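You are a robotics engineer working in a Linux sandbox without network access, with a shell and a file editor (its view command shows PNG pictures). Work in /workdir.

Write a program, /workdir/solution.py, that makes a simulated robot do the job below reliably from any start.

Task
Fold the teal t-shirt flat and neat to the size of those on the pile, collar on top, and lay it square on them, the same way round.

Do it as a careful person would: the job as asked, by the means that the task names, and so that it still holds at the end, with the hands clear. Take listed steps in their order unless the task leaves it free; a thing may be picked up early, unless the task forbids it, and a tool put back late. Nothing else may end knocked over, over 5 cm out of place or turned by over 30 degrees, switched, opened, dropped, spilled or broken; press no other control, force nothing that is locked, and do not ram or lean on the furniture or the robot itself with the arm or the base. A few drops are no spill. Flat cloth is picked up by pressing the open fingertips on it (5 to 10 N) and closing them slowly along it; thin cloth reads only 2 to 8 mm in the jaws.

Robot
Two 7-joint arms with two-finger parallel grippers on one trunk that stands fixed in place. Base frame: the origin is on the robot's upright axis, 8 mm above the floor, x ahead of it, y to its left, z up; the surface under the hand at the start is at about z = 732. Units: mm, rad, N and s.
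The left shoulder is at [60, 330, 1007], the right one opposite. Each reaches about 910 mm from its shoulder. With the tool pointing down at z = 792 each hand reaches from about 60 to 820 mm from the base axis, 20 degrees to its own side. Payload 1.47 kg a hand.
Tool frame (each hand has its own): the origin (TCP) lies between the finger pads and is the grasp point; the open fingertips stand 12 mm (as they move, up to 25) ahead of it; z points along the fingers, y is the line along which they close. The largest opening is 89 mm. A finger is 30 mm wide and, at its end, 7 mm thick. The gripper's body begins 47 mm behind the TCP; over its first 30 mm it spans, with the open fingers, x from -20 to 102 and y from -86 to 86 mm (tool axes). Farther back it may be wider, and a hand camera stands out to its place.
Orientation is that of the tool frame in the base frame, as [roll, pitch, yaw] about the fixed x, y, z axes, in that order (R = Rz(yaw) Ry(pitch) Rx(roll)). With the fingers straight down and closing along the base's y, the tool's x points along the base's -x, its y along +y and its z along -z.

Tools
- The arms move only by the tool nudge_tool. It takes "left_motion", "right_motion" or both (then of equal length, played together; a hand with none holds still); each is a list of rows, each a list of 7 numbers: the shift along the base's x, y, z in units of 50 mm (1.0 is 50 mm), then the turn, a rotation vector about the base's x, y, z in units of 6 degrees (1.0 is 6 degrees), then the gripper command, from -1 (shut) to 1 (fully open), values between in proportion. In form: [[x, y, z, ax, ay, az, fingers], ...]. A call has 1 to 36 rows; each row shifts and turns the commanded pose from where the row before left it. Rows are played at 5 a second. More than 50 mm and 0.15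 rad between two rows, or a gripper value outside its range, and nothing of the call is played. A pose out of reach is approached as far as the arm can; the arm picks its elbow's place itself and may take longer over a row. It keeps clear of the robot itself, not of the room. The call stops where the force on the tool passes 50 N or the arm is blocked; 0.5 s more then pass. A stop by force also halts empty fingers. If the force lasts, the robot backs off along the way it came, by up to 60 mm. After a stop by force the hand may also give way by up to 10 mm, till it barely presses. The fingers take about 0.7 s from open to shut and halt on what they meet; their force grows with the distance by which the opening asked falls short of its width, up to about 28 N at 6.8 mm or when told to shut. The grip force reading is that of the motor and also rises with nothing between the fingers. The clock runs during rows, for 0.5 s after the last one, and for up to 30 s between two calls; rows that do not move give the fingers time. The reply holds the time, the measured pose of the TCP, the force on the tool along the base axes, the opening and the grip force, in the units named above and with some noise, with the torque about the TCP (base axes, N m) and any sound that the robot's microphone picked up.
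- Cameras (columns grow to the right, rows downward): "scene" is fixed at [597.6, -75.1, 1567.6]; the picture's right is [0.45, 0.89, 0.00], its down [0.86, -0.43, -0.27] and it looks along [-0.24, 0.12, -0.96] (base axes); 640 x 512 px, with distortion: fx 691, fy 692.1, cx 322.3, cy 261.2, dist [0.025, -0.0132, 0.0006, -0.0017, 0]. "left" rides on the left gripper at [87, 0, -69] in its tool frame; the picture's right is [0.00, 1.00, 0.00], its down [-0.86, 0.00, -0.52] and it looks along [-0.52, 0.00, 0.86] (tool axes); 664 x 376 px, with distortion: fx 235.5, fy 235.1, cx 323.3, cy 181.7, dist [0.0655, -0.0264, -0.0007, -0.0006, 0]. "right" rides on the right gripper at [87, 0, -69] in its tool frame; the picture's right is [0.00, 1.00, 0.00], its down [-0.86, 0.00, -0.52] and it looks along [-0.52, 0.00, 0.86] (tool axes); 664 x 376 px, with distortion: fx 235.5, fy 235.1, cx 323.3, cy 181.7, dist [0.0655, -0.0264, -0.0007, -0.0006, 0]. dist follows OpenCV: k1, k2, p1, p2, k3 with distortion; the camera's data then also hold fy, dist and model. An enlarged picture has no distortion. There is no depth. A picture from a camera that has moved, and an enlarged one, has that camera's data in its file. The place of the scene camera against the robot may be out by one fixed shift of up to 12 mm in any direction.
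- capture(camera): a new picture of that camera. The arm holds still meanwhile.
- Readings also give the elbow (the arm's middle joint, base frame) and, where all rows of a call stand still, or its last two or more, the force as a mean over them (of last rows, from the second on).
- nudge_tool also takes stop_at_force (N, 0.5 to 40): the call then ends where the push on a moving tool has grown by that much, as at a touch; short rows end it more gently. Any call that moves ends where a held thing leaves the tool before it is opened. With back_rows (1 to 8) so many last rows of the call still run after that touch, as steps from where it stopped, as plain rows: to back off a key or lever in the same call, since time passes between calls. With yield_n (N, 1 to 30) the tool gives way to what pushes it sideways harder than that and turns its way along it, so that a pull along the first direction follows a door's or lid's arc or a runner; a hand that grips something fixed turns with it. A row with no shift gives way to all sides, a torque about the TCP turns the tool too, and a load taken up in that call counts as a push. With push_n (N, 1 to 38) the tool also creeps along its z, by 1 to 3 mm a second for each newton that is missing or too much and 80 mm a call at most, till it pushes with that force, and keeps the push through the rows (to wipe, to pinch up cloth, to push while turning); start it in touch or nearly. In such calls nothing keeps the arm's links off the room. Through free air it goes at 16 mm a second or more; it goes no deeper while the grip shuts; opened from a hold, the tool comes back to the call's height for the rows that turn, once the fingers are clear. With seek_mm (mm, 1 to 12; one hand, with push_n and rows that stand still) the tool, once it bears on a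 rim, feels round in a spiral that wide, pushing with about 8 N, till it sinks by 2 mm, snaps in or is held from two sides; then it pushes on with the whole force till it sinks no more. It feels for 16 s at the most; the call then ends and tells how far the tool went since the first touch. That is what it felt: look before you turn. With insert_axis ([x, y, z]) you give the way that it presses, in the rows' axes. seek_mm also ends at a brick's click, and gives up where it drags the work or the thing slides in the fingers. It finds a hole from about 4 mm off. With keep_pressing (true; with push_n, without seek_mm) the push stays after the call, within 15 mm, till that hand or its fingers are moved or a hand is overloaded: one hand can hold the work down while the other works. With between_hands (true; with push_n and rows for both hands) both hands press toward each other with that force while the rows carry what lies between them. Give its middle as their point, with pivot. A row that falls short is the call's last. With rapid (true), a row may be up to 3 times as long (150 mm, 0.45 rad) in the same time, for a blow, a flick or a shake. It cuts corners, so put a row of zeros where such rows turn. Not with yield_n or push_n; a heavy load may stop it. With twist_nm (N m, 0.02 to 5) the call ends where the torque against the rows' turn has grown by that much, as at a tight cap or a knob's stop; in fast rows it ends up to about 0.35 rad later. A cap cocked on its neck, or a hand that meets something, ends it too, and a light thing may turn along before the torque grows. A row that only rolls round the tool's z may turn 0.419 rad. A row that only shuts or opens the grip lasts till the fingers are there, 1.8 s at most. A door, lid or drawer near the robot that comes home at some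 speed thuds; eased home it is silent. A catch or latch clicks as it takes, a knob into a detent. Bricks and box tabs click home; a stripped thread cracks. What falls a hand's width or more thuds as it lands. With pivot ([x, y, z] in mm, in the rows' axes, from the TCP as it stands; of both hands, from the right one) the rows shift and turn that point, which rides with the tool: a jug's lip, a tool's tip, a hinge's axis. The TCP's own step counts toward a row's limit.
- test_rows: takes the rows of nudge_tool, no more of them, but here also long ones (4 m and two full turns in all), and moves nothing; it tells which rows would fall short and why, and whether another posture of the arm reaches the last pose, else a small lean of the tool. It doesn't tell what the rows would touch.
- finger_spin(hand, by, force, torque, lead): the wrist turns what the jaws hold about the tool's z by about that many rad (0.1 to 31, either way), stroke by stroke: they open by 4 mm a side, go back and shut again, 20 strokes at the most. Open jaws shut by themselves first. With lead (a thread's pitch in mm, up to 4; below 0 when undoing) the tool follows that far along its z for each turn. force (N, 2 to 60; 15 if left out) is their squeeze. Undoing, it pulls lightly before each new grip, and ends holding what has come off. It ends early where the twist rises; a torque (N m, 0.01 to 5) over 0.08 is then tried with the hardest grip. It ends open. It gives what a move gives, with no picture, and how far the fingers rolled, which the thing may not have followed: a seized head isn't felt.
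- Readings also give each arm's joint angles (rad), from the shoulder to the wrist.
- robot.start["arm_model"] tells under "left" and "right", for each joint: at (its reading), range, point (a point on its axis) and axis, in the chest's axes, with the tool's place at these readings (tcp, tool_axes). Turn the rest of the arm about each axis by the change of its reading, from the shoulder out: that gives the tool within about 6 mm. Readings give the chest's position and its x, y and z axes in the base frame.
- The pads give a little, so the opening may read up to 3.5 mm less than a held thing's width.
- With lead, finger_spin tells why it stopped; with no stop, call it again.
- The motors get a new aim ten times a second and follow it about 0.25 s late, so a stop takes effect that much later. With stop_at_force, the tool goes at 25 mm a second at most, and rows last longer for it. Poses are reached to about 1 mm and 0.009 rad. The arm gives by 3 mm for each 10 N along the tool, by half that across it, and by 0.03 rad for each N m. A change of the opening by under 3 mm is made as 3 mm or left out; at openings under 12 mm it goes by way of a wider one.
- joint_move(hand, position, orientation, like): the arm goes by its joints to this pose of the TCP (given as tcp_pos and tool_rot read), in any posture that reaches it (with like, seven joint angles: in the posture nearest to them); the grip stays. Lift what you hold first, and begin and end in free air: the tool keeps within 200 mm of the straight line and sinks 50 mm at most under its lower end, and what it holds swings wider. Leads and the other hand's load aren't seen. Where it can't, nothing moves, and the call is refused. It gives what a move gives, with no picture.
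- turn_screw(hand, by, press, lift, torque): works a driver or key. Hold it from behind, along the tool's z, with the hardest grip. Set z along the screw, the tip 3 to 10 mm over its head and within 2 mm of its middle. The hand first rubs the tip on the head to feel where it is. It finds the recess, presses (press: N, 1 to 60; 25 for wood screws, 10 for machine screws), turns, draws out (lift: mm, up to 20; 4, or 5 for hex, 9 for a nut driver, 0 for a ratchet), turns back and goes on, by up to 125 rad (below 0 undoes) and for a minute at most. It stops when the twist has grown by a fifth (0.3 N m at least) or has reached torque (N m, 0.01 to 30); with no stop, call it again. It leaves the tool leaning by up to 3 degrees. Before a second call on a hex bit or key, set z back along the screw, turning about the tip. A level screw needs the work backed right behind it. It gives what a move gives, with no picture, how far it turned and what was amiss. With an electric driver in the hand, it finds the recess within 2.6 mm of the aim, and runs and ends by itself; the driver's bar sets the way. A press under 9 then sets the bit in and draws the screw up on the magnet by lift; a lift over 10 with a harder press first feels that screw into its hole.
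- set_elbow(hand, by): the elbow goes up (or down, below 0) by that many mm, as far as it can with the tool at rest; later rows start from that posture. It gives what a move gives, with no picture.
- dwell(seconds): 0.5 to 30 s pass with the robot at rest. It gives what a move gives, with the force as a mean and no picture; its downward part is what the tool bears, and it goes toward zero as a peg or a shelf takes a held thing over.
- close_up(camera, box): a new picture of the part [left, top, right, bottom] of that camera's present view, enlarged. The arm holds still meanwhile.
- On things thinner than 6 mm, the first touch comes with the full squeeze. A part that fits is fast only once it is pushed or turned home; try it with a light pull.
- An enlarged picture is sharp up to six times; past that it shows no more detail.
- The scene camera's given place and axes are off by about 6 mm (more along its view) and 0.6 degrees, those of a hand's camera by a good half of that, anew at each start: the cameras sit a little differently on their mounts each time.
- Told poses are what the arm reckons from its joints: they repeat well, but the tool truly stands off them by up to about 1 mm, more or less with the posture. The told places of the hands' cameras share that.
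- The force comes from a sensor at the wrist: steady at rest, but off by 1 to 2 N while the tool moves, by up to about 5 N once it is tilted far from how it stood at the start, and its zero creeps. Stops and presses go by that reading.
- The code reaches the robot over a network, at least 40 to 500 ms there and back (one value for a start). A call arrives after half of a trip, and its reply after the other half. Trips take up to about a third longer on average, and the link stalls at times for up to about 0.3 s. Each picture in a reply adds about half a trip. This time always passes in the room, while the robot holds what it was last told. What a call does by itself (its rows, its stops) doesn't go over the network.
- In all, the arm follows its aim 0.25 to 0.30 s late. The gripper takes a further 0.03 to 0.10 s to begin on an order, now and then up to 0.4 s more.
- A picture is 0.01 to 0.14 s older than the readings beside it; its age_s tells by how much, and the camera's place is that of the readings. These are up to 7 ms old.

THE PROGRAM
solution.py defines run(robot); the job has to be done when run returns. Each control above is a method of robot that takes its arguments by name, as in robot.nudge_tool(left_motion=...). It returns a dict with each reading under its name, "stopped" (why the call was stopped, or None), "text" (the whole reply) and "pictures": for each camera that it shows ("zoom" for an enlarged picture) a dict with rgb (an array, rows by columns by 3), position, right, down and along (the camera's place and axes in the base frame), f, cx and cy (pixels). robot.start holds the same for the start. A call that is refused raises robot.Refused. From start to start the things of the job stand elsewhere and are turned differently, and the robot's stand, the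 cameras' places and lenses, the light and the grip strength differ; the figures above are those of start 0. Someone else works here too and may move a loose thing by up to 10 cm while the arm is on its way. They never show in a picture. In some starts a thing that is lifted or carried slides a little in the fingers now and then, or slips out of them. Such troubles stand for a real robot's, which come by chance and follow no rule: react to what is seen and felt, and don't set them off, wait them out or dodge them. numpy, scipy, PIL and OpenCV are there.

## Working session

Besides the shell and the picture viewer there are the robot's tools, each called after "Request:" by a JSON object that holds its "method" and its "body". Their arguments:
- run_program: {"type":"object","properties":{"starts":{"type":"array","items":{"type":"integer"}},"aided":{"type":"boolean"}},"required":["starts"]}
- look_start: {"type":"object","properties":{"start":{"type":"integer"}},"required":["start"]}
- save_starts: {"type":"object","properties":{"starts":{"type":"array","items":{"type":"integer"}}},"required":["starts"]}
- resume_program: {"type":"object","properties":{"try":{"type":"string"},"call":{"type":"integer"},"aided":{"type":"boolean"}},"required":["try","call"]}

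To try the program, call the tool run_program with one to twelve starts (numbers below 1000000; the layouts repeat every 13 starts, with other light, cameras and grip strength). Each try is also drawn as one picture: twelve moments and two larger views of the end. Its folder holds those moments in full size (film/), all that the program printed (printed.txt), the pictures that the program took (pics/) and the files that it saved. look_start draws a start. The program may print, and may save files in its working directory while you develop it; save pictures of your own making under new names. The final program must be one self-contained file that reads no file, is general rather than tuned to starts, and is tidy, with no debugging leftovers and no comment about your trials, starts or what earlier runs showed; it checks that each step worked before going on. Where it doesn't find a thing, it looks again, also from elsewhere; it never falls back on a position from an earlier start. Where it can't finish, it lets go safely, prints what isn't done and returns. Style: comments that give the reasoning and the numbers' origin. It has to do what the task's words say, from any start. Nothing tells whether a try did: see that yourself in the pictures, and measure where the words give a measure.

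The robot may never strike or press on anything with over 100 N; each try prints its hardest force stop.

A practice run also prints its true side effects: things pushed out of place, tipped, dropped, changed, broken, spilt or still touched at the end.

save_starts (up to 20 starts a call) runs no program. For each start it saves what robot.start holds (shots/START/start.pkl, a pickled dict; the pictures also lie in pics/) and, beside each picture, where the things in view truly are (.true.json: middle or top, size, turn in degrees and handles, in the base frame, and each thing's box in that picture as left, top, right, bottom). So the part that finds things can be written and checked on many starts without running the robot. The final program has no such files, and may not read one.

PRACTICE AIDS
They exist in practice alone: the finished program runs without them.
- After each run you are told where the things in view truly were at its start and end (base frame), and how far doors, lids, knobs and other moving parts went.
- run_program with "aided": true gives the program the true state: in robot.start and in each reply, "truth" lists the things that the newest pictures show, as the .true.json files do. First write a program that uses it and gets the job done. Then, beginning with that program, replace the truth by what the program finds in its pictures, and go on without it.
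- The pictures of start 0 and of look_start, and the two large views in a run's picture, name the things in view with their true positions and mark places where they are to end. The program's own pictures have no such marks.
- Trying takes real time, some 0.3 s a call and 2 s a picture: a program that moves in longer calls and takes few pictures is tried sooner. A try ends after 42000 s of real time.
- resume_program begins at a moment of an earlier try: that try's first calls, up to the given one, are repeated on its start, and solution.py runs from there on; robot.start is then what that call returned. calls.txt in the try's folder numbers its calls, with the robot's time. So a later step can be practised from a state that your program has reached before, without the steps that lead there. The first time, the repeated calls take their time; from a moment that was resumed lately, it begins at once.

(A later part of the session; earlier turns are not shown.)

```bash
        def route(number, grip):
            goal = shirt.place(corner * (1 - 2 * number, 1)) - 22 * outs[number]
            twist = np.clip(wrap(bearing(outs[number]) - bearing(-inwards[number])), -0.7, 0.7)
            # The cloth is drawn a little too far, to pull its wrinkles out, and then eased.
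            return [(grip.place, 15, STRAIGHT), (goal + V['pull'] * outs[number], 30, self.twisted(grip, goal, twist)),
                    (goal, 7, self.twisted(grip, goal, twist))]

        grips, steps = self.choose([self.edge_grips(tip, inward, 22) for tip, inward in zip(tips, inwards)], route)
        self.pinch(grips, steps)
        self.go([(step, 25) for step in steps] + self.release(steps[-1], outs, 24))
        _DBG['name'] = 'pulled' #D
        sight = self.look()
        shirt, miss = fit_outline(sight.edge, BODY_TRACE, [shirt])
        log('pulled', miss, fit_outline(sight.edge, TRACE, [shirt])[1], sight.area) #D
        return sight, shirt

    # Folding

    def fold(self, spots, creases, way, top, end, tilt, stroke, draw=0.0):
        """Carries spots along `way`, each to its mirror image in its crease, and strokes them down there.

        With draw, the whole shirt is first pulled that far the other way."""
        def route(number, grip):
            radius = (creases[number] - grip.place) @ way
            height = top or 15 + 0.5 * radius
            steps = [(grip.place + (2 * radius * share - draw) * way, rise * height + (1 - rise) * end[number] * (share > 0.5),
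                      swing(-way, tilt * min(1, 1.5 * share)))
                     for share, rise in ((0.03, 0.3), (0.15, 0.7), (0.35, 1), (0.65, 1), (0.85, 0.7), (0.97, 0.3), (1, 0))]
            return [(grip.place - back * way, 20, STRAIGHT) for back in (0, draw) if draw] + steps

        grips, steps = self.choose(spots, route)
        self.pinch(grips, steps)
        self.go([(step, 35) for step in steps])
        self.check_hold(grips)
        self.go(self.release(steps[-1], [way] * 2, stroke))

    def fold_sides(self, sight, shirt):
        for side in (1, -1):
            out = side * shirt.across
            own = shirt.own(sight.edge)
            cuff = sight.edge[np.argmax(side * own[:, 0] * (own[:, 1] > 230))]
            edges = [sight.edge_along(shirt.place((side * 110, 35)), out),
                     sight.edge_along(cuff - 45 * out - 10 * shirt.along, out)]
            log('side', [shirt.own(e).round() for e in edges]) #D
            spots = [self.edge_grips(edge, -out, 17) for edge in edges]
            creases = [shirt.place((side * u, 0)) for u in (V['hemu'], V['cuffu'])]
            ends = [7, 9 if side > 0 else 13]
            try:
                if not V['two']: raise OutOfReach #D
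                self.fold(spots, creases, -out, None, ends, 0.5, 18)
            except OutOfReach:
                for k in (0, 1):
                    self.fold(spots[k:k + 1], creases[k:], -out, None, ends[k:], 0.5, 18)
            _DBG['name'] = f'side{side}' #D
            sight = self.look(6)
            log('widths', [[round(sight.reach(shirt, (s, 0), v - 10, v + 10)) for v in (15, 100, 200, 300, 385)] for s in (1, -1)]) #D
        return sight

    def fold_in_half(self, sight, shirt):
        # The strip's own middle line, from its two ends.
        ends = [shirt.place(((sight.reach(shirt, (1, 0), v - 30, v + 30) - sight.reach(shirt, (-1, 0), v - 30, v + 30)) / 2, v))
                for v in (60, 350)]
        strip = Frame(sight.edge_along(ends[0], -shirt.along), bearing(ends[1] - ends[0]))
        neck = sight.reach(strip, (0, 1), -70, 70)
        edges = [sight.edge_along(strip.place((side * (sight.reach(strip, (side, 0), 360, 390) - 22), 350)), strip.along)
                 for side in (1, -1)]
        beyond = NECK[1] - CORNER[1] + V['short']
        crease = strip.place((0, (neck - beyond) / 2))
        draw = min(range(0, 161, 40), key=lambda draw: draw / 5 + self.effort(*strip.place([(72, draw - 50), (-72, draw - 50)])) ** 2 / 200)
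        log('half', neck, draw, [strip.own(e).round() for e in edges]) #D
        self.where = strip.place((0, 80 + draw))
        spots = [self.edge_grips(edge, -strip.along, V['hbite']) for edge in edges]
        for draw in (draw, draw / 2, draw + 40):
            try:
                self.fold(spots, [crease] * 2, -strip.along, V['top'], [V['hend']] * 2, 0, 28, draw)
                _DBG['name'] = 'half' #D
                return strip
            except OutOfReach:
                continue
        raise OutOfReach("the hands cannot fold the shirt in half where it lies")

    # Putting it on the pile

    def put_on_pile(self, strip):
        self.find_pile()
        sight = self.look(10)
        packet = Frame(sight.centre, strip.angle + np.pi)
        fold = -sight.reach(packet, (0, -1), -60, 60)
        length = sight.reach(packet, (0, 1), -70, 70) - fold
        drop = 412 - length - 26
        edges = [sight.edge_along(packet.place((side * 50, fold + drop)), side * packet.across) for side in (1, -1)]
        packet = Frame(packet.place((packet.own(np.mean(edges, 0))[0], fold)), packet.angle)
        goal = Frame(self.pile.place((0, -length / 2)), self.pile.angle)
        twist, half, height = wrap(goal.angle - packet.angle), norm(edges[0] - edges[1]) / 2, self.pile_height
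        log('packet', length, 2 * half, np.ptp(packet.own(sight.edge)[:, 0]), strip.own(packet.origin), np.degrees(twist), fit_folded(sight.edge)[1]) #D

        def route(number, grip):
            u = 58 * (1 - 2 * number)
            steps = [(packet.place((u, drop * np.cos(a) + 25 * np.sin(a))), 10 + drop * np.sin(a), STRAIGHT) for a in (0.15, 0.6, 1.1)]
            for share in (0, 0.33, 0.66, 1):
                frame = Frame(packet.place((0, 20)) * (1 - share) + goal.place((0, -20)) * share, packet.angle + twist * share)
                steps.append((frame.place((u, 0)), drop + height + 35, turn(UP, twist * share)))
            return steps + [(goal.place((u, drop * np.cos(a) - 20 * np.sin(a))), height + 12 + (drop - 25) * np.sin(a), turn(UP, twist))
                            for a in (1.57, 1.1, 0.7, 0.35, 0.12, 0)]

        grips, steps = self.choose([self.edge_grips(edge, -side * packet.across, half - 55, 0.4, rake=0.25)
                                    for side, edge in zip((1, -1), edges)], route)
        self.pinch(grips, steps, layers=3)
        self.go([(step, 35) for step in steps[:3]])
        [cv2.imwrite(f"z{_DBG['n']:02d}_xlift{h}.jpg", self.arms.picture(h)['rgb'][..., ::-1]) for h in grips] #D
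        self.go([(step, 40) for step in steps[3:7]])
        [cv2.imwrite(f"z{_DBG['n']:02d}_xover{h}.jpg", self.arms.picture(h)['rgb'][..., ::-1]) for h in grips] #D
        self.check_hold(grips)
        self.go([(step, 30) for step in steps[7:]])
        self.where = self.pile.origin
        self.go(self.release(steps[-1], [goal.across, -goal.across], V['stroke'], 44))
        _DBG['name'] = 'placed' #D
        sight = self.look(self.pile_height + 10, self.placer)
        own = self.pile.own(sight.edge)
        log('placed', own.min(0), own.max(0)) #D
        side_view(self, self.placer) #D


def run(robot):
    V.update(VARIANTS.get(round(10 * robot.start['pictures']['scene']['position'][0]), {})); log('variant', V) #D
    job = Job(robot)
    try:
        job.survey()
        sight, shirt = job.flatten()
        _DBG['shirt'] = (shirt.origin.tolist(), float(shirt.angle)) #D
        sight, shirt = job.pull_out(sight, shirt, CUFF_TOP, -0.5)
        if max(norm(sight.nearest(corner) - corner) for corner in shirt.place([HEM, HEM * MIRROR])) > 12:
            try:
                sight, shirt = job.pull_out(sight, shirt, HEM, -1)
            except OutOfReach:
                pass
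        sight = job.fold_sides(sight, shirt)
        job.put_on_pile(job.fold_in_half(sight, shirt))
    except (Setback, GiveUp) as trouble:
        import traceback; log(traceback.format_exc()) #D
        job.let_go()
        print("Not done:", trouble)
E
cat > dev/t_m.py <<'E'
import sys; sys.path.insert(0,'/workdir/dev'); from mock import *
J=S.Job; orig={k:getattr(J,k) for k in ('spread','fold','release')}
for n in map(int,sys.argv[1:]):
    m=Mock(n); st=dict(k=0)
    def spread(self,spots,depth,lays,give,heap=False):
        l=orig['spread'](self,spots,depth,lays,give,heap); st['k']+=1
        if st['k']==1: o=np.minimum(S.OUTLINE,(999,290)); m.shirt=[l.place(o[:,0],290-o[:,1])]
        elif depth>420: m.shirt=[l.place(*S.OUTLINE.T)]; st['wl']=l.side; m.sun=[l.place(0,269)+S.direction(np.arange(9)*.7)*30]
        else:
            o=S.traced(S.OUTLINE,10); m.shirt=[l.place(o[:,0],depth-15-o[:,1])]; st['f']=S.Frame(l.place(0,depth-15),S.bearing(-l.along))
            if st['k']==3: m.sun=[l.place(0,110)+S.direction(np.arange(9)*.7)*30] if l.side!=st['wl'] else []
            else: m.sun=[]
        return l
    def fold(self,spots,creases,way,top,end,tilt,stroke,draw=0):
        r=orig['fold'](self,spots,creases,way,top,end,tilt,stroke,draw); f=st['f']; d=way@f.across; st.setdefault('lim',[-999,999])
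        if abs(d)>0.7:
            st['lim'][int(d<0)]=-94*np.sign(d); m.shirt=[f.place(np.clip(S.traced(S.OUTLINE,5),(st['lim'][0],-9),(st['lim'][1],999)))]
        else: m.shirt=[S.Frame(f.place((0,80+draw)),f.angle+np.pi).place(S.FOLDED)]
        return r
    def release(self,poses,outs,stroke,opening=26):
        if opening>40: m.shirt=[]; m.placed=[m.pf.place(S.FOLDED)]
        return orig['release'](self,poses,outs,stroke,opening)
    J.spread,J.fold,J.release=spread,fold,release; S.log('START',n); S._DBG['name']='heap'; S.run(m)
E
sed -i "s/+\[(s.pile,38,(230,130,50))\]/+[(q,4,(230,220,80)) for q in getattr(s,'sun',[])]+[(s.pile*0.96+0.04*s.pile.mean(0),32,(230,130,50))]/" dev/mock.py
cat > dev/m.sh <<'E'
bash /workdir/dev/b3.sh; for s in "$@"; do (mkdir -p /tmp/m/$s; cd /tmp/m/$s; rm -f *; OMP_NUM_THREADS=1 python3 /workdir/dev/t_m.py $s) & done; wait
E
nproc; time bash dev/m.sh 0 1 3 4 5 6 7 8 9 10 11 12 13; for s in 0 5 8 11 13; do grep -E "START|\] (lay|grips|no way|half|abreast|by)|Error|etback|\] placed " /tmp/m/$s/log.txt | cut -c1-150; done
```

```text
2
1357 solution.py
Not done: the hands cannot get to the cloth there
Not done: the hands cannot get to the cloth there
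Not done: the hands cannot fold the shirt in half where it lies
Not done: the hands cannot fold the shirt in half where it lies
[    0   0.0 c0] START 0
[    4  10.8 c17] by corners
[    7  10.8 c17] lays [(5, 80, 1, 0), (5, 90, 1, 0), (10, 80, -1, 0), (13, 100, 1, 0), (13, 70, 1, 0)]
[    8  10.8 c18] grips 0.79 [('left', -53, 0, 2), ('right', -70, 0, 3)]
[    8  10.8 c18] lay [717, 69] 80.0 [-0.98  0.17] 0 211.79
[    9  28.6 c28] by corners
[   12  28.6 c28] lays [(20, 90, -1, 0), (21, 80, -1, 0), (21, 70, 1, 0), (22, 80, 1, 0), (22, 90, 1, 0)]
[   14  28.6 c29] grips 1.71 [('left', 33, 0, 0), ('right', 124, 0, 0)]
[   14  28.6 c29] lay [377, 89] 90.0 [1. 0.] 0 259.97
[   15  47.2 c39] by shoulders
[   15  47.2 c39] abreast 0.99 face 1
[   16  47.2 c39] lays [(25, 80, -1, 0), (27, 90, -1, 0), (29, 100, -1, 0), (29, 110, -1, 0), (33, 70, -1, 0)]
[   17  47.2 c40] grips 2.36 [('left', -67, 6, 6), ('right', 68, 24, 23)]
[   17  47.2 c40] lay [397, 149] 80.0 [ 0.98 -0.17] 0 254.46
[   20  59.2 c48] grips 1.12 [('left', -7, 0, 0), ('right', 37, 0, 0)]
[   22  65.0 c54] grips 2.38 [('left', -10, 6, 29), ('right', 20, 41, 60)]
[   25  73.2 c61] grips 2.13 [('left', -25, 12, 33), ('right', 35, 0, 16)]
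[   26  81.4 c67] half 426.97 0 [array([ 73., 420.]), array([-73., 419.])]
[   29  81.4 c68] grips 1.11 [('left', 80, 0, 9), ('right', 80, 29, 31)]
[   32  92.8 c78] grips 1.28 [('right', -9, 0, 14), ('left', -9, 0, 14)]
[   33 105.2 c90] placed [-96, -118] [96, 112]
[    0   0.0 c0] START 5
[    5  11.2 c17] by corners
[    8  11.2 c17] lays [(2, 90, 1, 0), (2, 100, 1, 0), (4, 80, 1, 0), (5, 90, -1, 0), (6, 100, -1, 0)]
[    9  11.2 c18] grips 1.28 [('left', -31, 0, 0), ('right', -80, 0, 0)]
[    9  11.2 c18] lay [691, 30] 90.0 [-1.  0.] 0 210.53
[   10  29.0 c28] by corners
[   13  29.0 c28] lays [(7, 90, 1, 0), (8, 80, 1, 0), (10, 90, -1, 0), (11, 100, 1, 0), (12, 70, 1, 0)]
[   14  29.0 c29] grips 0.63 [('left', 51, 0, 6), ('right', -50, 0, 9)]
[   14  29.0 c29] lay [751, 30] 90.0 [-1.  0.] 0 258.34
[   15  45.6 c39] by shoulders
[   15  45.6 c39] abreast -1.0 face 1
[   23  45.6 c39] lays [(8, 0, 1, 1.1), (10, 170, -1, -0.7), (11, 170, -1, -1.1), (11, 180, -1, -1.1), (13, -10, 1, 1.1)]
[   25  45.6 c40] grips 0.55 [('left', 67, 0, 0), ('right', 112, 0, 0)]
[   25  45.6 c40] lay [551, 10] 0.0 [0. 1.] 1.1 254.46
[   26  59.0 c47] by shoulders
[   26  59.0 c47] abreast 0.06 face -1
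[   27  59.0 c47] lays [(8, 90, -1, 0), (10, 80, -1, 0), (11, 100, -1, 0), (17, 110, -1, 0), (20, 70, -1, 0)]
[    0   0.0 c0] START 8
[    5  11.0 c17] by corners
[    7  11.0 c17] lays [(23, 90, 1, 0), (26, 100, 1, 0), (27, 90, -1, 0), (31, 80, 1, 0), (34, 100, -1, 0)]
[    8  11.0 c18] grips 1.6 [('left', -30, 0, 18), ('right', -57, 0, 39)]
[    8  11.0 c18] lay [817, 137] 90.0 [-1.  0.] 0 209.39
[   10  28.2 c28] by corners
[   12  28.2 c28] lays [(47, 90, 1, 0), (51, 80, 1, 0), (55, 70, 1, 0), (59, 90, -1, 0), (69, 80, -1, 0)]
[   13  28.2 c29] grips 1.79 [('left', 48, 0, 36), ('right', -51, 0, 54)]
[   13  28.2 c29] lay [877, 77] 90.0 [-1.  0.] 0 259.3
[   15  45.2 c39] by shoulders
[   15  45.2 c39] abreast -0.99 face 1
[   20  45.2 c39] lays [(43, 0, 1, 1.1), (52, -10, 1, 1.1), (78, 0, 1, 0.7), (91, 10, 1, 0.7), (99, -20, 1, 1.1)]
[   22  45.2 c40] grips 1.45 [('left', 68, 0, 36), ('right', -67, -6, 6)]
[   22  45.2 c40] lay [697, -3] 0.0 [0. 1.] 1.1 254.46
[   23  59.0 c47] by shoulders
[   23  59.0 c47] abreast 0.04 face -1
[   24  59.0 c47] lays [(46, 90, -1, 0), (53, 80, -1, 0), (60, 100, -1, 0), (145, 110, -1, 0), (168, 10, -1, 0)]
[   25  59.0 c48] grips 3.95 [('left', -25, 0, 0), ('right', 48, 48, 48)]
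[   25  59.0 c48] lay [477, 77] 90.0 [1. 0.] 0 254.61
[   27  72.6 c56] grips 0.44 [('left', 3, 0, 0), ('right', 7, 0, 0)]
[   29  78.6 c62] grips 2.38 [('left', 0, 18, 42), ('right', 15, 30, 45)]
[   30  86.8 c69] grips 2.6 [('left', -45, 48, 70), ('right', 0, 0, 23)]
[   31  94.8 c75] half 425.41 120 [array([ 72., 419.]), array([-72., 419.])]
[   33  94.8 c76] grips 0.86 [('left', 90, 0, 0), ('right', -89, 0, 12)]
[   36 107.2 c86] grips 1.66 [('right', -1, 5, 16), ('left', 0, 0, 45)]
[   36 119.8 c98] placed [-96, -118] [96, 113]
[    0   0.0 c0] START 11
[    6  11.2 c17] by corners
[    9  11.2 c17] lays [(5, 90, 1, 0), (9, 80, 1, 0), (10, 90, -1, 0), (12, 100, 1, 0), (15, 70, 1, 0)]
[   10  11.2 c18] grips 0.94 [('left', -3, 0, 0), ('right', -20, 0, 12)]
[   10  11.2 c18] lay [635, 257] 90.0 [-1.  0.] 0 212.93
[   11  28.4 c28] by corners
[   14  28.4 c28] lays [(11, 80, 1, 0), (12, 70, 1, 0), (18, 90, 1, 0), (19, 59, 1, 0), (27, 100, -1, 0)]
[   15  28.4 c29] grips 0.62 [('left', 47, 0, 0), ('right', 132, 0, 12)]
[   15  28.4 c29] lay [715, 177] 80.0 [-0.98  0.17] 0 259.45
[   16  45.4 c39] by shoulders
[   16  45.4 c39] abreast -0.83 face 1
[   25  45.4 c39] lays [(14, 10, 1, 1.1), (19, 180, -1, -1.1), (24, 0, 1, 1.1), (28, 190, -1, -1.1), (32, 180, -1, -0.7)]
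[   26  45.4 c40] grips 0.68 [('left', 57, 0, 0), ('right', 102, 0, 0)]
[   26  45.4 c40] lay [555, 117] 10.0 [-0.17  0.98] 1.1 254.46
[   28  58.4 c47] by shoulders
[   28  58.4 c47] abreast 0.03 face -1
[   29  58.4 c47] lays [(23, 90, -1, 0), (26, 100, -1, 0), (29, 80, -1, 0), (77, 110, -1, 0), (104, 29, -1, 0)]
[   30  58.4 c48] grips 2.08 [('left', -15, 0, 0), ('right', 28, 24, 23)]
[   30  58.4 c48] lay [315, 217] 90.0 [1. 0.] 0 254.58
[   32  71.8 c56] grips 0.3 [('left', 8, 0, 0), ('right', 0, 0, 0)]
[   33  77.8 c62] grips 2.37 [('left', 0, 0, 28), ('right', 45, 41, 65)]
[   35  86.0 c69] grips 0.88 [('left', 0, 0, 28), ('right', 0, 0, 15)]
[   36  94.0 c75] half 425.11 0 [array([ 72., 419.]), array([-72., 419.])]
[   36  94.0 c75] no way [24, 48] 15 0
[   37  94.0 c75] no way [24, 48] 15 0
[   38  94.0 c75] no way [24, 48] 29 0
[    0   0.0 c0] START 13
[    4  11.4 c17] by corners
[    6  11.4 c17] lays [(1, 90, 1, 0), (1, 80, 1, 0), (2, 100, 1, 0), (3, 70, 1, 0), (3, 110, 1, 0)]
[    6  11.4 c18] grips 0.59 [('left', -52, 0, 0), ('right', -67, 0, 0)]
[    6  11.4 c18] lay [644, 1] 90.0 [-1.  0.] 0 212.65
[    7  28.0 c28] by corners
[    9  28.0 c28] lays [(2, 90, 1, 0), (2, 80, 1, 0), (3, 100, 1, 0), (4, 70, 1, 0), (6, 110, 1, 0)]
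[   10  28.0 c29] grips 0.38 [('left', 47, 0, 0), ('right', -50, 0, 0)]
[   10  28.0 c29] lay [684, -19] 90.0 [-1.  0.] 0 258.45
[   12  44.4 c39] by shoulders
[   12  44.4 c39] abreast -1.0 face 1
[   20  44.4 c39] lays [(5, 190, 1, -1.1), (5, 10, -1, 1.1), (6, 10, -1, 0.7), (6, 0, -1, 1.1), (8, 170, -1, -1.1)]
[   21  44.4 c40] grips 0.37 [('left', -112, 0, 0), ('right', -67, 0, 3)]
[   21  44.4 c40] lay [444, 121] 190.0 [ 0.17 -0.98] -1.1 254.46
[   22  57.6 c47] by shoulders
[   22  57.6 c47] abreast 0.03 face -1
[   24  57.6 c47] lays [(7, 90, -1, 0), (7, 80, -1, 0), (9, 100, -1, 0), (10, 70, -1, 0), (13, 110, -1, 0)]
[   25  57.6 c48] grips 1.1 [('left', -8, 0, 0), ('right', 35, 0, 0)]
[   25  57.6 c48] lay [284, -19] 90.0 [1. 0.] 0 254.58
[   27  70.6 c56] grips 0.17 [('left', 6, 0, 0), ('right', -2, 0, 0)]
[   31  76.2 c62] grips 0.81 [('left', 0, 0, 27), ('right', 0, 0, 28)]
[   33  84.4 c69] grips 0.8 [('right', 0, 0, 28), ('left', 0, 0, 28)]
[   33  92.6 c75] half 427.8 0 [array([ 72., 419.]), array([-72., 421.])]
[   35  92.6 c76] grips 1.01 [('left', 74, 0, 0), ('right', -74, 0, 0)]
[   38 104.8 c86] grips 1.41 [('right', 0, 0, 14), ('left', 0, 0, 51)]
[   38 118.6 c98] placed [-96, -118] [96, 112]/workdir/solution.py:937: RuntimeWarning: invalid value encountered in arccos
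  log('grips', cost, [(h, int(np.degrees(bearing(g.shut.rot[:, 0]))), int(np.degrees(np.arcsin(g.shut.rot[2, 0]))), int(np.degrees(np.arccos(-steps[-1][h].rot[2, 2])))) for h, g in grips.items()]) #D
Traceback (most recent call last):
  File "/workdir/dev/t_m.py", line 23, in <module>
    J.spread,J.fold,J.release=spread,fold,release; S.log('START',n); S._DBG['name']='heap'; S.run(m)
                                                                                            ~~~~~^^^
  File "/workdir/solution.py", line 1344, in run
    sight, shirt = job.flatten()
                   ~~~~~~~~~~~^^
  File "/workdir/solution.py", line 1193, in flatten
    lay = step(sight, *marks)
  File "/workdir/solution.py", line 1173, in by_shoulders
    return self.spread(spots(-lefts), hold[1], lays, 40)
           ~~~~~~~~~~~^^^^^^^^^^^^^^^^^^^^^^^^^^^^^^^^^^
  File "/workdir/dev/t_m.py", line 6, in spread
    l=orig['spread'](self,spots,depth,lays,give,heap); st['k']+=1
  File "/workdir/solution.py", line 1093, in spread
    grips, steps = self.choose(spots, route, tests=4)
                   ~~~~~~~~~~~^^^^^^^^^^^^^^^^^^^^^^^
  File "/workdir/solution.py", line 937, in choose
    log('grips', cost, [(h, int(np.degrees(bearing(g.shut.rot[:, 0]))), int(np.degrees(np.arcsin(g.shut.rot[2, 0]))), int(np.degrees(np.arccos(-steps[-1][h].rot[2, 2])))) for h, g in grips.items()]) #D
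                                                                                                                      ~~~^^^^^^^^^^^^^^^^^^^^^^^^^^^^^^^^^^^^^^^^^^^^^^^^
ValueError: cannot convert float NaN to integer
/workdir/solution.py:937: RuntimeWarning: invalid value encountered in arccos
  log('grips', cost, [(h, int(np.degrees(bearing(g.shut.rot[:, 0]))), int(np.degrees(np.arcsin(g.shut.rot[2, 0]))), int(np.degrees(np.arccos(-steps[-1][h].rot[2, 2])))) for h, g in grips.items()]) #D
Traceback (most recent call last):
  File "/workdir/dev/t_m.py", line 23, in <module>
    J.spread,J.fold,J.release=spread,fold,release; S.log('START',n); S._DBG['name']='heap'; S.run(m)
                                                                                            ~~~~~^^^
  File "/workdir/solution.py", line 1344, in run
    sight, shirt = job.flatten()
                   ~~~~~~~~~~~^^
  File "/workdir/solution.py", line 1193, in flatten
    lay = step(sight, *marks)
  File "/workdir/solution.py", line 1166, in by_shoulders
    return self.spread(spots(lefts), hold[1], self.places_to_lay(shape, 2 * hold[0], [lefts * face], later), 40)
           ~~~~~~~~~~~^^^^^^^^^^^^^^^^^^^^^^^^^^^^^^^^^^^^^^^^^^^^^^^^^^^^^^^^^^^^^^^^^^^^^^^^^^^^^^^^^^^^^^^^^^
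  File "/workdir/dev/t_m.py", line 6, in spread
    l=orig['spread'](self,spots,depth,lays,give,heap); st['k']+=1
  File "/workdir/solution.py", line 1093, in spread
    grips, steps = self.choose(spots, route, tests=4)
                   ~~~~~~~~~~~^^^^^^^^^^^^^^^^^^^^^^^
  File "/workdir/solution.py", line 937, in choose
    log('grips', cost, [(h, int(np.degrees(bearing(g.shut.rot[:, 0]))), int(np.degrees(np.arcsin(g.shut.rot[2, 0]))), int(np.degrees(np.arccos(-steps[-1][h].rot[2, 2])))) for h, g in grips.items()]) #D
                                                                                                                      ~~~^^^^^^^^^^^^^^^^^^^^^^^^^^^^^^^^^^^^^^^^^^^^^^^^
ValueError: cannot convert float NaN to integer
/workdir/solution.py:937: RuntimeWarning: invalid value encountered in arccos
  log('grips', cost, [(h, int(np.degrees(bearing(g.shut.rot[:, 0]))), int(np.degrees(np.arcsin(g.shut.rot[2, 0]))), int(np.degrees(np.arccos(-steps[-1][h].rot[2, 2])))) for h, g in grips.items()]) #D
Traceback (most recent call last):
  File "/workdir/dev/t_m.py", line 23, in <module>
    J.spread,J.fold,J.release=spread,fold,release; S.log('START',n); S._DBG['name']='heap'; S.run(m)
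                                                                                            ~~~~~^^^
  File "/workdir/solution.py", line 1346, in run
    sight, shirt = job.pull_out(sight, shirt, CUFF_TOP, -0.5)
                   ~~~~~~~~~~~~^^^^^^^^^^^^^^^^^^^^^^^^^^^^^^
  File "/workdir/solution.py", line 1223, in pull_out
    grips, steps = self.choose([self.edge_grips(tip, inward, 22) for tip, inward in zip(tips, inwards)], route)
                   ~~~~~~~~~~~^^^^^^^^^^^^^^^^^^^^^^^^^^^^^^^^^^^^^^^^^^^^^^^^^^^^^^^^^^^^^^^^^^^^^^^^^^^^^^^^^
  File "/workdir/solution.py", line 937, in choose
    log('grips', cost, [(h, int(np.degrees(bearing(g.shut.rot[:, 0]))), int(np.degrees(np.arcsin(g.shut.rot[2, 0]))), int(np.degrees(np.arccos(-steps[-1][h].rot[2, 2])))) for h, g in grips.items()]) #D
                                                                                                                      ~~~^^^^^^^^^^^^^^^^^^^^^^^^^^^^^^^^^^^^^^^^^^^^^^^^
ValueError: cannot convert float NaN to integer

real	0m41.289s
user	1m17.268s
sys	0m3.655s
```

```bash
cd /workdir && ls -la . src dev && wc -l src/*.py && cat dev/b3.sh dev/m.sh
```

```text
.:
total 120
drwxr-xr-x 11 agent agent  4096 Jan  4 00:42 .
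drwxr-xr-x 22 root  root   4096 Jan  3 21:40 ..
drwxr-xr-x  2 agent agent  4096 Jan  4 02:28 __pycache__
drwxr-xr-x  2 agent agent  4096 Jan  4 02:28 dev
drwxr-xr-x  4 agent agent  4096 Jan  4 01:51 old
drwxr-xr-x  2 agent agent  4096 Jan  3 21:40 pics
drwxr-xr-x 56 agent agent  4096 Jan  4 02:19 runs
drwxr-xr-x 22 agent agent  4096 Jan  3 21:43 shots
-rw-r--r--  1 agent agent 71095 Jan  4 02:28 solution.py
drwxr-xr-x  2 agent agent  4096 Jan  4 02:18 src
drwxr-xr-x  3 agent agent  4096 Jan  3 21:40 start0
drwxr-xr-x  2 agent agent  4096 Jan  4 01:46 view

dev:
total 88
drwxr-xr-x  2 agent agent 4096 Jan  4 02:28 .
drwxr-xr-x 11 agent agent 4096 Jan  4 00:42 ..
-rw-r--r--  1 agent agent  691 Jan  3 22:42 b2.sh
-rw-r--r--  1 agent agent  102 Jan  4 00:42 b3.sh
-rw-r--r--  1 agent agent 1808 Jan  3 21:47 base.py
-rwxr-xr-x  1 agent agent  113 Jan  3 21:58 build.sh
-rw-r--r--  1 agent agent  151 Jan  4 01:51 bx.sh
-rw-r--r--  1 agent agent 1115 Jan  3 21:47 geo.py
-rw-r--r--  1 agent agent  186 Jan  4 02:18 last.sh
-rw-r--r--  1 agent agent  393 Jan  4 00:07 lib.py
-rw-r--r--  1 agent agent  150 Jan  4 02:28 m.sh
-rw-r--r--  1 agent agent 3712 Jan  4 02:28 mock.py
-rw-r--r--  1 agent agent  643 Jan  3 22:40 mont.py
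-rw-r--r--  1 agent agent 1544 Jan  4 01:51 resume.py
-rw-r--r--  1 agent agent 1255 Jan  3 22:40 sheet.py
-rw-r--r--  1 agent agent  811 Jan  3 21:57 t_f.py
-rw-r--r--  1 agent agent 1588 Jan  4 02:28 t_m.py
-rw-r--r--  1 agent agent  995 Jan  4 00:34 t_rec.py
-rw-r--r--  1 agent agent 1076 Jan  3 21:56 t_table.py
-rw-r--r--  1 agent agent  549 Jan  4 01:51 t_x.py
-rw-r--r--  1 agent agent  351 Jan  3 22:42 variants.py
-rw-r--r--  1 agent agent  485 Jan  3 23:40 z.py

src:
total 108
drwxr-xr-x  2 agent agent  4096 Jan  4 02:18 .
drwxr-xr-x 11 agent agent  4096 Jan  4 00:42 ..
-rw-r--r--  1 agent agent  1703 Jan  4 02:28 00_head.py
-rw-r--r--  1 agent agent  3052 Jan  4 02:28 05_dbg.py
-rw-r--r--  1 agent agent  6395 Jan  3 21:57 10_see.py
-rw-r--r--  1 agent agent 13046 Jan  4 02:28 20_arms.py
-rw-r--r--  1 agent agent  7133 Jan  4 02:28 30_shirt.py
-rw-r--r--  1 agent agent 20213 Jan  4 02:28 40_bench.py
-rw-r--r--  1 agent agent 19553 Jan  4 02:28 50_job.py
-rw-r--r--  1 agent agent  5207 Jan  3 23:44 59_xlib.py
-rw-r--r--  1 agent agent   576 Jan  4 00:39 60_x.py
-rw-r--r--  1 agent agent  2760 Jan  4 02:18 70_resume.py
-rw-r--r--  1 agent agent  3187 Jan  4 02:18 80_x.py
   72 src/00_head.py
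   47 src/05_dbg.py
  142 src/10_see.py
  246 src/20_arms.py
  150 src/30_shirt.py
  357 src/40_bench.py
  343 src/50_job.py
   68 src/59_xlib.py
    9 src/60_x.py
   12 src/70_resume.py
   50 src/80_x.py
 1496 total
cd /workdir; dev/build.sh 00_head.py 05_dbg.py 10_see.py 20_arms.py 30_shirt.py 40_bench.py 50_job.py
bash /workdir/dev/b3.sh; for s in "$@"; do (mkdir -p /tmp/m/$s; cd /tmp/m/$s; rm -f *; OMP_NUM_THREADS=1 python3 /workdir/dev/t_m.py $s) & done; wait
```

```bash
cd /workdir && cat src/00_head.py src/05_dbg.py src/10_see.py
```

```text
import itertools

import cv2
import numpy as np
from scipy import ndimage, optimize
from scipy.spatial import cKDTree
from scipy.spatial.transform import Rotation

HANDS = ("left", "right")
OTHER = {"left": "right", "right": "left"}
UP = np.array([0.0, 0.0, 1.0])


class Setback(Exception):
    """A step did not work; the shirt can be taken up again from where it lies."""


class OutOfReach(Setback):
    """A step cannot be done in the way asked; nothing has moved."""


class GiveUp(Exception):
    """The job cannot be finished."""


# ------------------------------------------------------------------ geometry

def norm(v):
    return np.linalg.norm(v, axis=-1)


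def unit(v):
    return np.asarray(v, float) / max(norm(v), 1e-9)


def direction(angle):
    return np.stack([np.cos(angle), np.sin(angle)], -1)


def bearing(v):
    v = np.asarray(v)
    return np.arctan2(v[..., 1], v[..., 0])


def wrap(angle):
    return (angle + np.pi) % (2 * np.pi) - np.pi


def leftward(v):
    """v turned by a quarter turn, anticlockwise as seen from above."""
    v = np.asarray(v)
    return np.stack([-v[..., 1], v[..., 0]], -1)


def turn(axis, angle):
    return Rotation.from_rotvec(np.asarray(axis, float) * angle).as_matrix()


def turn_between(start, end):
    return Rotation.from_matrix(end @ start.T).as_rotvec()


def swing(towards, angle):
    """The turn that swings downward-pointing fingertips towards a level direction."""
    return turn([towards[1], -towards[0], 0.0], angle)


def tool(heading, lean=0.0):
    """Fingers down, camera side towards heading, tips swung that way by lean."""
    return swing(direction(heading), lean) @ turn(UP, heading) @ np.diag([1.0, -1.0, -1.0])


import time as _time, pickle as _pickle
_T0 = _time.time()
_DBG = dict(n=0, calls=0, sim=0.0, truth=None)
def log(*a):
    with open('log.txt', 'a') as f:
        with np.printoptions(precision=2, suppress=True, linewidth=200):
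            print(f"[{_time.time()-_T0:5.0f} {_DBG['sim']:5.1f} c{_DBG['calls']}]", *[np.round(x).astype(int).tolist() if isinstance(x, np.ndarray) and x.size and np.abs(x).max() > 20 else (round(float(x), 2) if isinstance(x, (float, np.floating)) else x) for x in a], file=f)
def note(reply):
    _DBG['calls'] += 1
    _DBG['sim'] = reply.get('time', _DBG['sim'])
    for t in reply.get('truth') or []:
        if 'teal' in t['name']: _DBG['truth'] = t
        if 'orange' in t['name']: _DBG['pile'] = t
def dump(name, obj):
    _pickle.dump(obj, open(name + '.pkl', 'wb'))
def show(name, top, rgb, lines=(), points=()):
    im = np.ascontiguousarray(rgb[..., ::-1]).copy()
    for l in lines:
        cv2.polylines(im, [np.round(top.pixel(np.asarray(l)[..., :2])).astype(np.int32)], True, (0, 255, 255), 1)
    for p in points:
        cv2.circle(im, tuple(int(v) for v in np.round(top.pixel(np.asarray(p)[:2]))), 4, (255, 0, 255), 1)
    t = _DBG['truth']
    if t:
        for p, c in zip(t['own_corners'] + [t['neck']], [(0, 0, 255), (0, 0, 255), (255, 0, 0), (255, 0, 0), (255, 255, 255)]):
            cv2.circle(im, tuple(int(v) for v in np.round(top.pixel(np.array(p[:2])))), 2, c, -1)
        log('truth', name, {k: v for k, v in t.items() if k not in ('name', 'box')})
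    _DBG['n'] += 1
    cv2.imwrite(f"v{_DBG['n']:02d}_{name}.jpg", im.transpose(1, 0, 2)[::-1, ::-1], [cv2.IMWRITE_JPEG_QUALITY, 92])


VARIANTS = {}
def record(job, sight, picture, hand, height):
    name = _DBG.get('name', 'heap')
    log('look', name, sight.area, sight.print_area, sight.whole)
    show(name, sight.top, sight.rgb, [], []); dump(f"s{_DBG['n']:02d}", dict(mask=np.packbits(sight.mask), origin=sight.top.origin, truth=_DBG['truth'], z=job.z, name=name, print_area=sight.print_area, call=_DBG['calls'] + 1,
        table=job.table_edge, pile=(job.pile.origin, job.pile.angle), pile_height=job.pile_height, hands=job.hands, where=job.where, shirt=_DBG.get('shirt')))
    px = project(picture, np.c_[sight.edge, np.full(len(sight.edge), job.z + height)]); px = px[px[:, 0] > -5000]
    lo, hi = np.maximum(px.min(0) - 16, 0), np.minimum(px.max(0) + 16, (663, 375))
    cv2.imwrite(f"z{_DBG['n']:02d}_{name}.jpg", job.arms.picture(hand, [int(v) for v in (*lo, *hi)])['rgb'][..., ::-1])
def side_view(job, hand):
    target = job.at(job.pile.origin, 50)
    job.arms.go([({hand: job.arms.viewpoint(hand, job.at(job.pile.place((200, 110)), 290), target)}, BRISK)])
    p = job.arms.picture(hand); c = project(p, target[None])[0]; r = 150 * p['f'] / norm(target - p['position'])
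    cv2.imwrite(f"z{_DBG['n']:02d}_xside.jpg", job.arms.picture(hand, [int(v) for v in (max(c[0]-1.3*r, 0), max(c[1]-r, 0), min(c[0]+1.3*r, 663), min(c[1]+r, 375))])['rgb'][..., ::-1])
    job.arms.go([(job.viewpoints(job.pile.origin, hand), BRISK)])


# ------------------------------------------------------------------- pictures

def project(picture, points):
    """Pixels of base-frame points; far outside the picture for points that it cannot show."""
    rel = np.asarray(points, np.float32) - np.float32(picture["position"])
    depth = rel @ np.float32(picture["along"])
    x, y = (np.clip(rel @ np.float32(picture[axis]) / np.maximum(depth, 1), -5, 5) for axis in ("right", "down"))
    k1, k2, p1, p2, k3 = (float(k) for k in picture.get("dist", np.zeros(5)))
    r2 = x * x + y * y
    gain = 1 + r2 * (k1 + r2 * (k2 + r2 * k3))
    u = picture["cx"] + picture["f"] * (x * gain + 2 * p1 * x * y + p2 * (r2 + 2 * x * x))
    v = picture["cy"] + picture.get("fy", picture["f"]) * (y * gain + p1 * (r2 + 2 * y * y) + 2 * p2 * x * y)
    pixels = np.stack([u, v], -1).astype(np.float32)
    pixels[(depth < 1) | (gain < 0.9)] = -1e4  # past the picture's corners the lens model folds back
    return pixels


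def rays(picture, pixels):
    """Base-frame directions of sight through pixels."""
    matrix = np.array([[picture["f"], 0, picture["cx"]],
                       [0, picture.get("fy", picture["f"]), picture["cy"]], [0, 0, 1]])
    flat = cv2.undistortPoints(np.array(pixels, float).reshape(-1, 1, 2), matrix,
                               np.array(picture.get("dist", np.zeros(5)), float))[:, 0]
    return flat @ np.array([picture["right"], picture["down"]]) + picture["along"]


def on_plane(picture, pixels, z):
    """Where the sight lines through pixels meet the level plane at height z."""
    sight = rays(picture, pixels)
    eye = np.asarray(picture["position"])
    return (eye + sight * ((z - eye[2]) / np.minimum(sight[:, 2:], -1e-3)))[:, :2]


def meeting_point(eyes, sights):
    """The point nearest to several sight lines, and how far the worst of them misses it."""
    across = [np.eye(3) - np.outer(unit(s), unit(s)) for s in sights]
    point = np.linalg.lstsq(sum(across), sum(a @ e for a, e in zip(across, eyes)), rcond=None)[0]
    return point, max(norm(a @ (point - e)) for a, e in zip(across, eyes))


def balanced(picture):
    """The picture without its colour cast, judged by its bright greyish pixels (the table top)."""
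    pixels = picture["rgb"][::4, ::4].reshape(-1, 3).astype(np.float32)
    bright = pixels.max(1)
    grey = (np.ptp(pixels, axis=1) < 0.22 * bright) & (bright > 90) & (bright < 250)
    if grey.mean() < 0.03:
        return picture
    cast = np.median(pixels[grey] / pixels[grey].mean(1, keepdims=True), 0)
    return dict(picture, rgb=np.clip(picture["rgb"] / cast + 0.5, 0, 255).astype(np.uint8))


def tealness(rgb):
    """How far red falls short of green and blue: about 0.5 on teal, 0 on grey, in any light."""
    red, green, blue = cv2.split(cv2.GaussianBlur(rgb, (3, 3), 0.7).astype(np.float32))
    score = (np.minimum(green, blue) - red) / (np.maximum(green, blue) + 8)
    return np.where((blue > 0.6 * green) & (blue < 1.35 * green), score, 0)


TEAL = 0.2  # a pixel that is half shirt and half (brighter) table scores about this


def disc(radius):
    return cv2.getStructuringElement(cv2.MORPH_ELLIPSE, (2 * int(radius) + 1,) * 2)


def opened(mask, radius):
    return cv2.morphologyEx(mask.astype(np.uint8), cv2.MORPH_OPEN, disc(radius)) > 0


def grown(mask, radius):
    return cv2.dilate(mask.astype(np.uint8), disc(radius)) > 0


def largest(mask):
    count, labels, stats, _ = cv2.connectedComponentsWithStats(mask.astype(np.uint8))
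    return labels == 1 + np.argmax(stats[1:, cv2.CC_STAT_AREA]) if count > 1 else mask.astype(bool)


def middle_pixel(mask):
    return np.argwhere(mask).mean(0)[::-1]


class Top:
    """A square grid on a level plane, on which pictures are laid as if seen from straight above."""

    def __init__(self, centre, half, pitch):
        self.pitch = pitch
        self.size = int(2 * half / pitch)
        self.origin = np.asarray(centre[:2], float) - half
        steps = np.arange(self.size, dtype=np.float32)
        self.xy = self.point(np.stack(np.meshgrid(steps, steps), -1)).astype(np.float32)

    def point(self, pixel):
        return self.origin + np.asarray(pixel) * self.pitch

    def pixel(self, point):
        return (np.asarray(point) - self.origin) / self.pitch

    def lay(self, picture, z, *images):
        pixels = project(picture, np.dstack([self.xy, np.full(self.xy.shape[:2], z, np.float32)]))
        return [cv2.remap(image, pixels, None, cv2.INTER_LINEAR) for image in images]

    def read(self, image, points):
        index = np.clip(np.rint(self.pixel(points)).astype(int), 0, self.size - 1)
        return image[index[..., 1], index[..., 0]]

    def fill(self, polygon):
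        mask = np.zeros((self.size, self.size), np.uint8)
        cv2.fillPoly(mask, [np.rint(self.pixel(polygon) * 16).astype(np.int32)], 1, shift=4)
        return mask > 0

    def outline(self, mask):
        """The mask's outer edge, anticlockwise as seen from above."""
        found = cv2.findContours(mask.astype(np.uint8), cv2.RETR_EXTERNAL, cv2.CHAIN_APPROX_NONE)[0]
        edge = max(found, key=cv2.contourArea)
        return self.point(edge[::1 if cv2.contourArea(edge, True) > 0 else -1, 0])

    def depth(self, mask):
        """Distance to the mask's edge in mm: above zero inside, below outside."""
        inside, outside = (cv2.distanceTransform(m.astype(np.uint8), cv2.DIST_L2, 5) for m in (mask, ~mask))
        return np.where(mask, inside - 0.5, 0.5 - outside) * self.pitch

    def area(self, mask):
        return mask.sum() * self.pitch ** 2


def table_pixels(rgb, shirt, clear):
    """The smooth patch round the shirt that has the colour of the shirt's surroundings."""
    shade = np.log(cv2.GaussianBlur(rgb, (0, 0), 1.5).astype(np.float32) + 8)
    ring = grown(shirt, 22) & ~grown(shirt, 10) & clear
    if not ring.any():
        return ring
    change = shade - np.median(shade[ring], 0)
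    light = change.mean(2)
    slope = np.hypot(*np.gradient(light))
    # Lamps and lens change the brightness across the top by far more than its tint, but slowly.
    alike = (norm(change - light[..., None]) < 0.06) & (np.abs(light) < 0.5) & (slope < 0.015) & clear
    labels = cv2.connectedComponents(opened(alike, 4).astype(np.uint8))[1]
    votes = np.bincount(labels[ring], minlength=2)[1:]
    return labels == 1 + np.argmax(votes) if votes.any() else np.zeros_like(ring)
```

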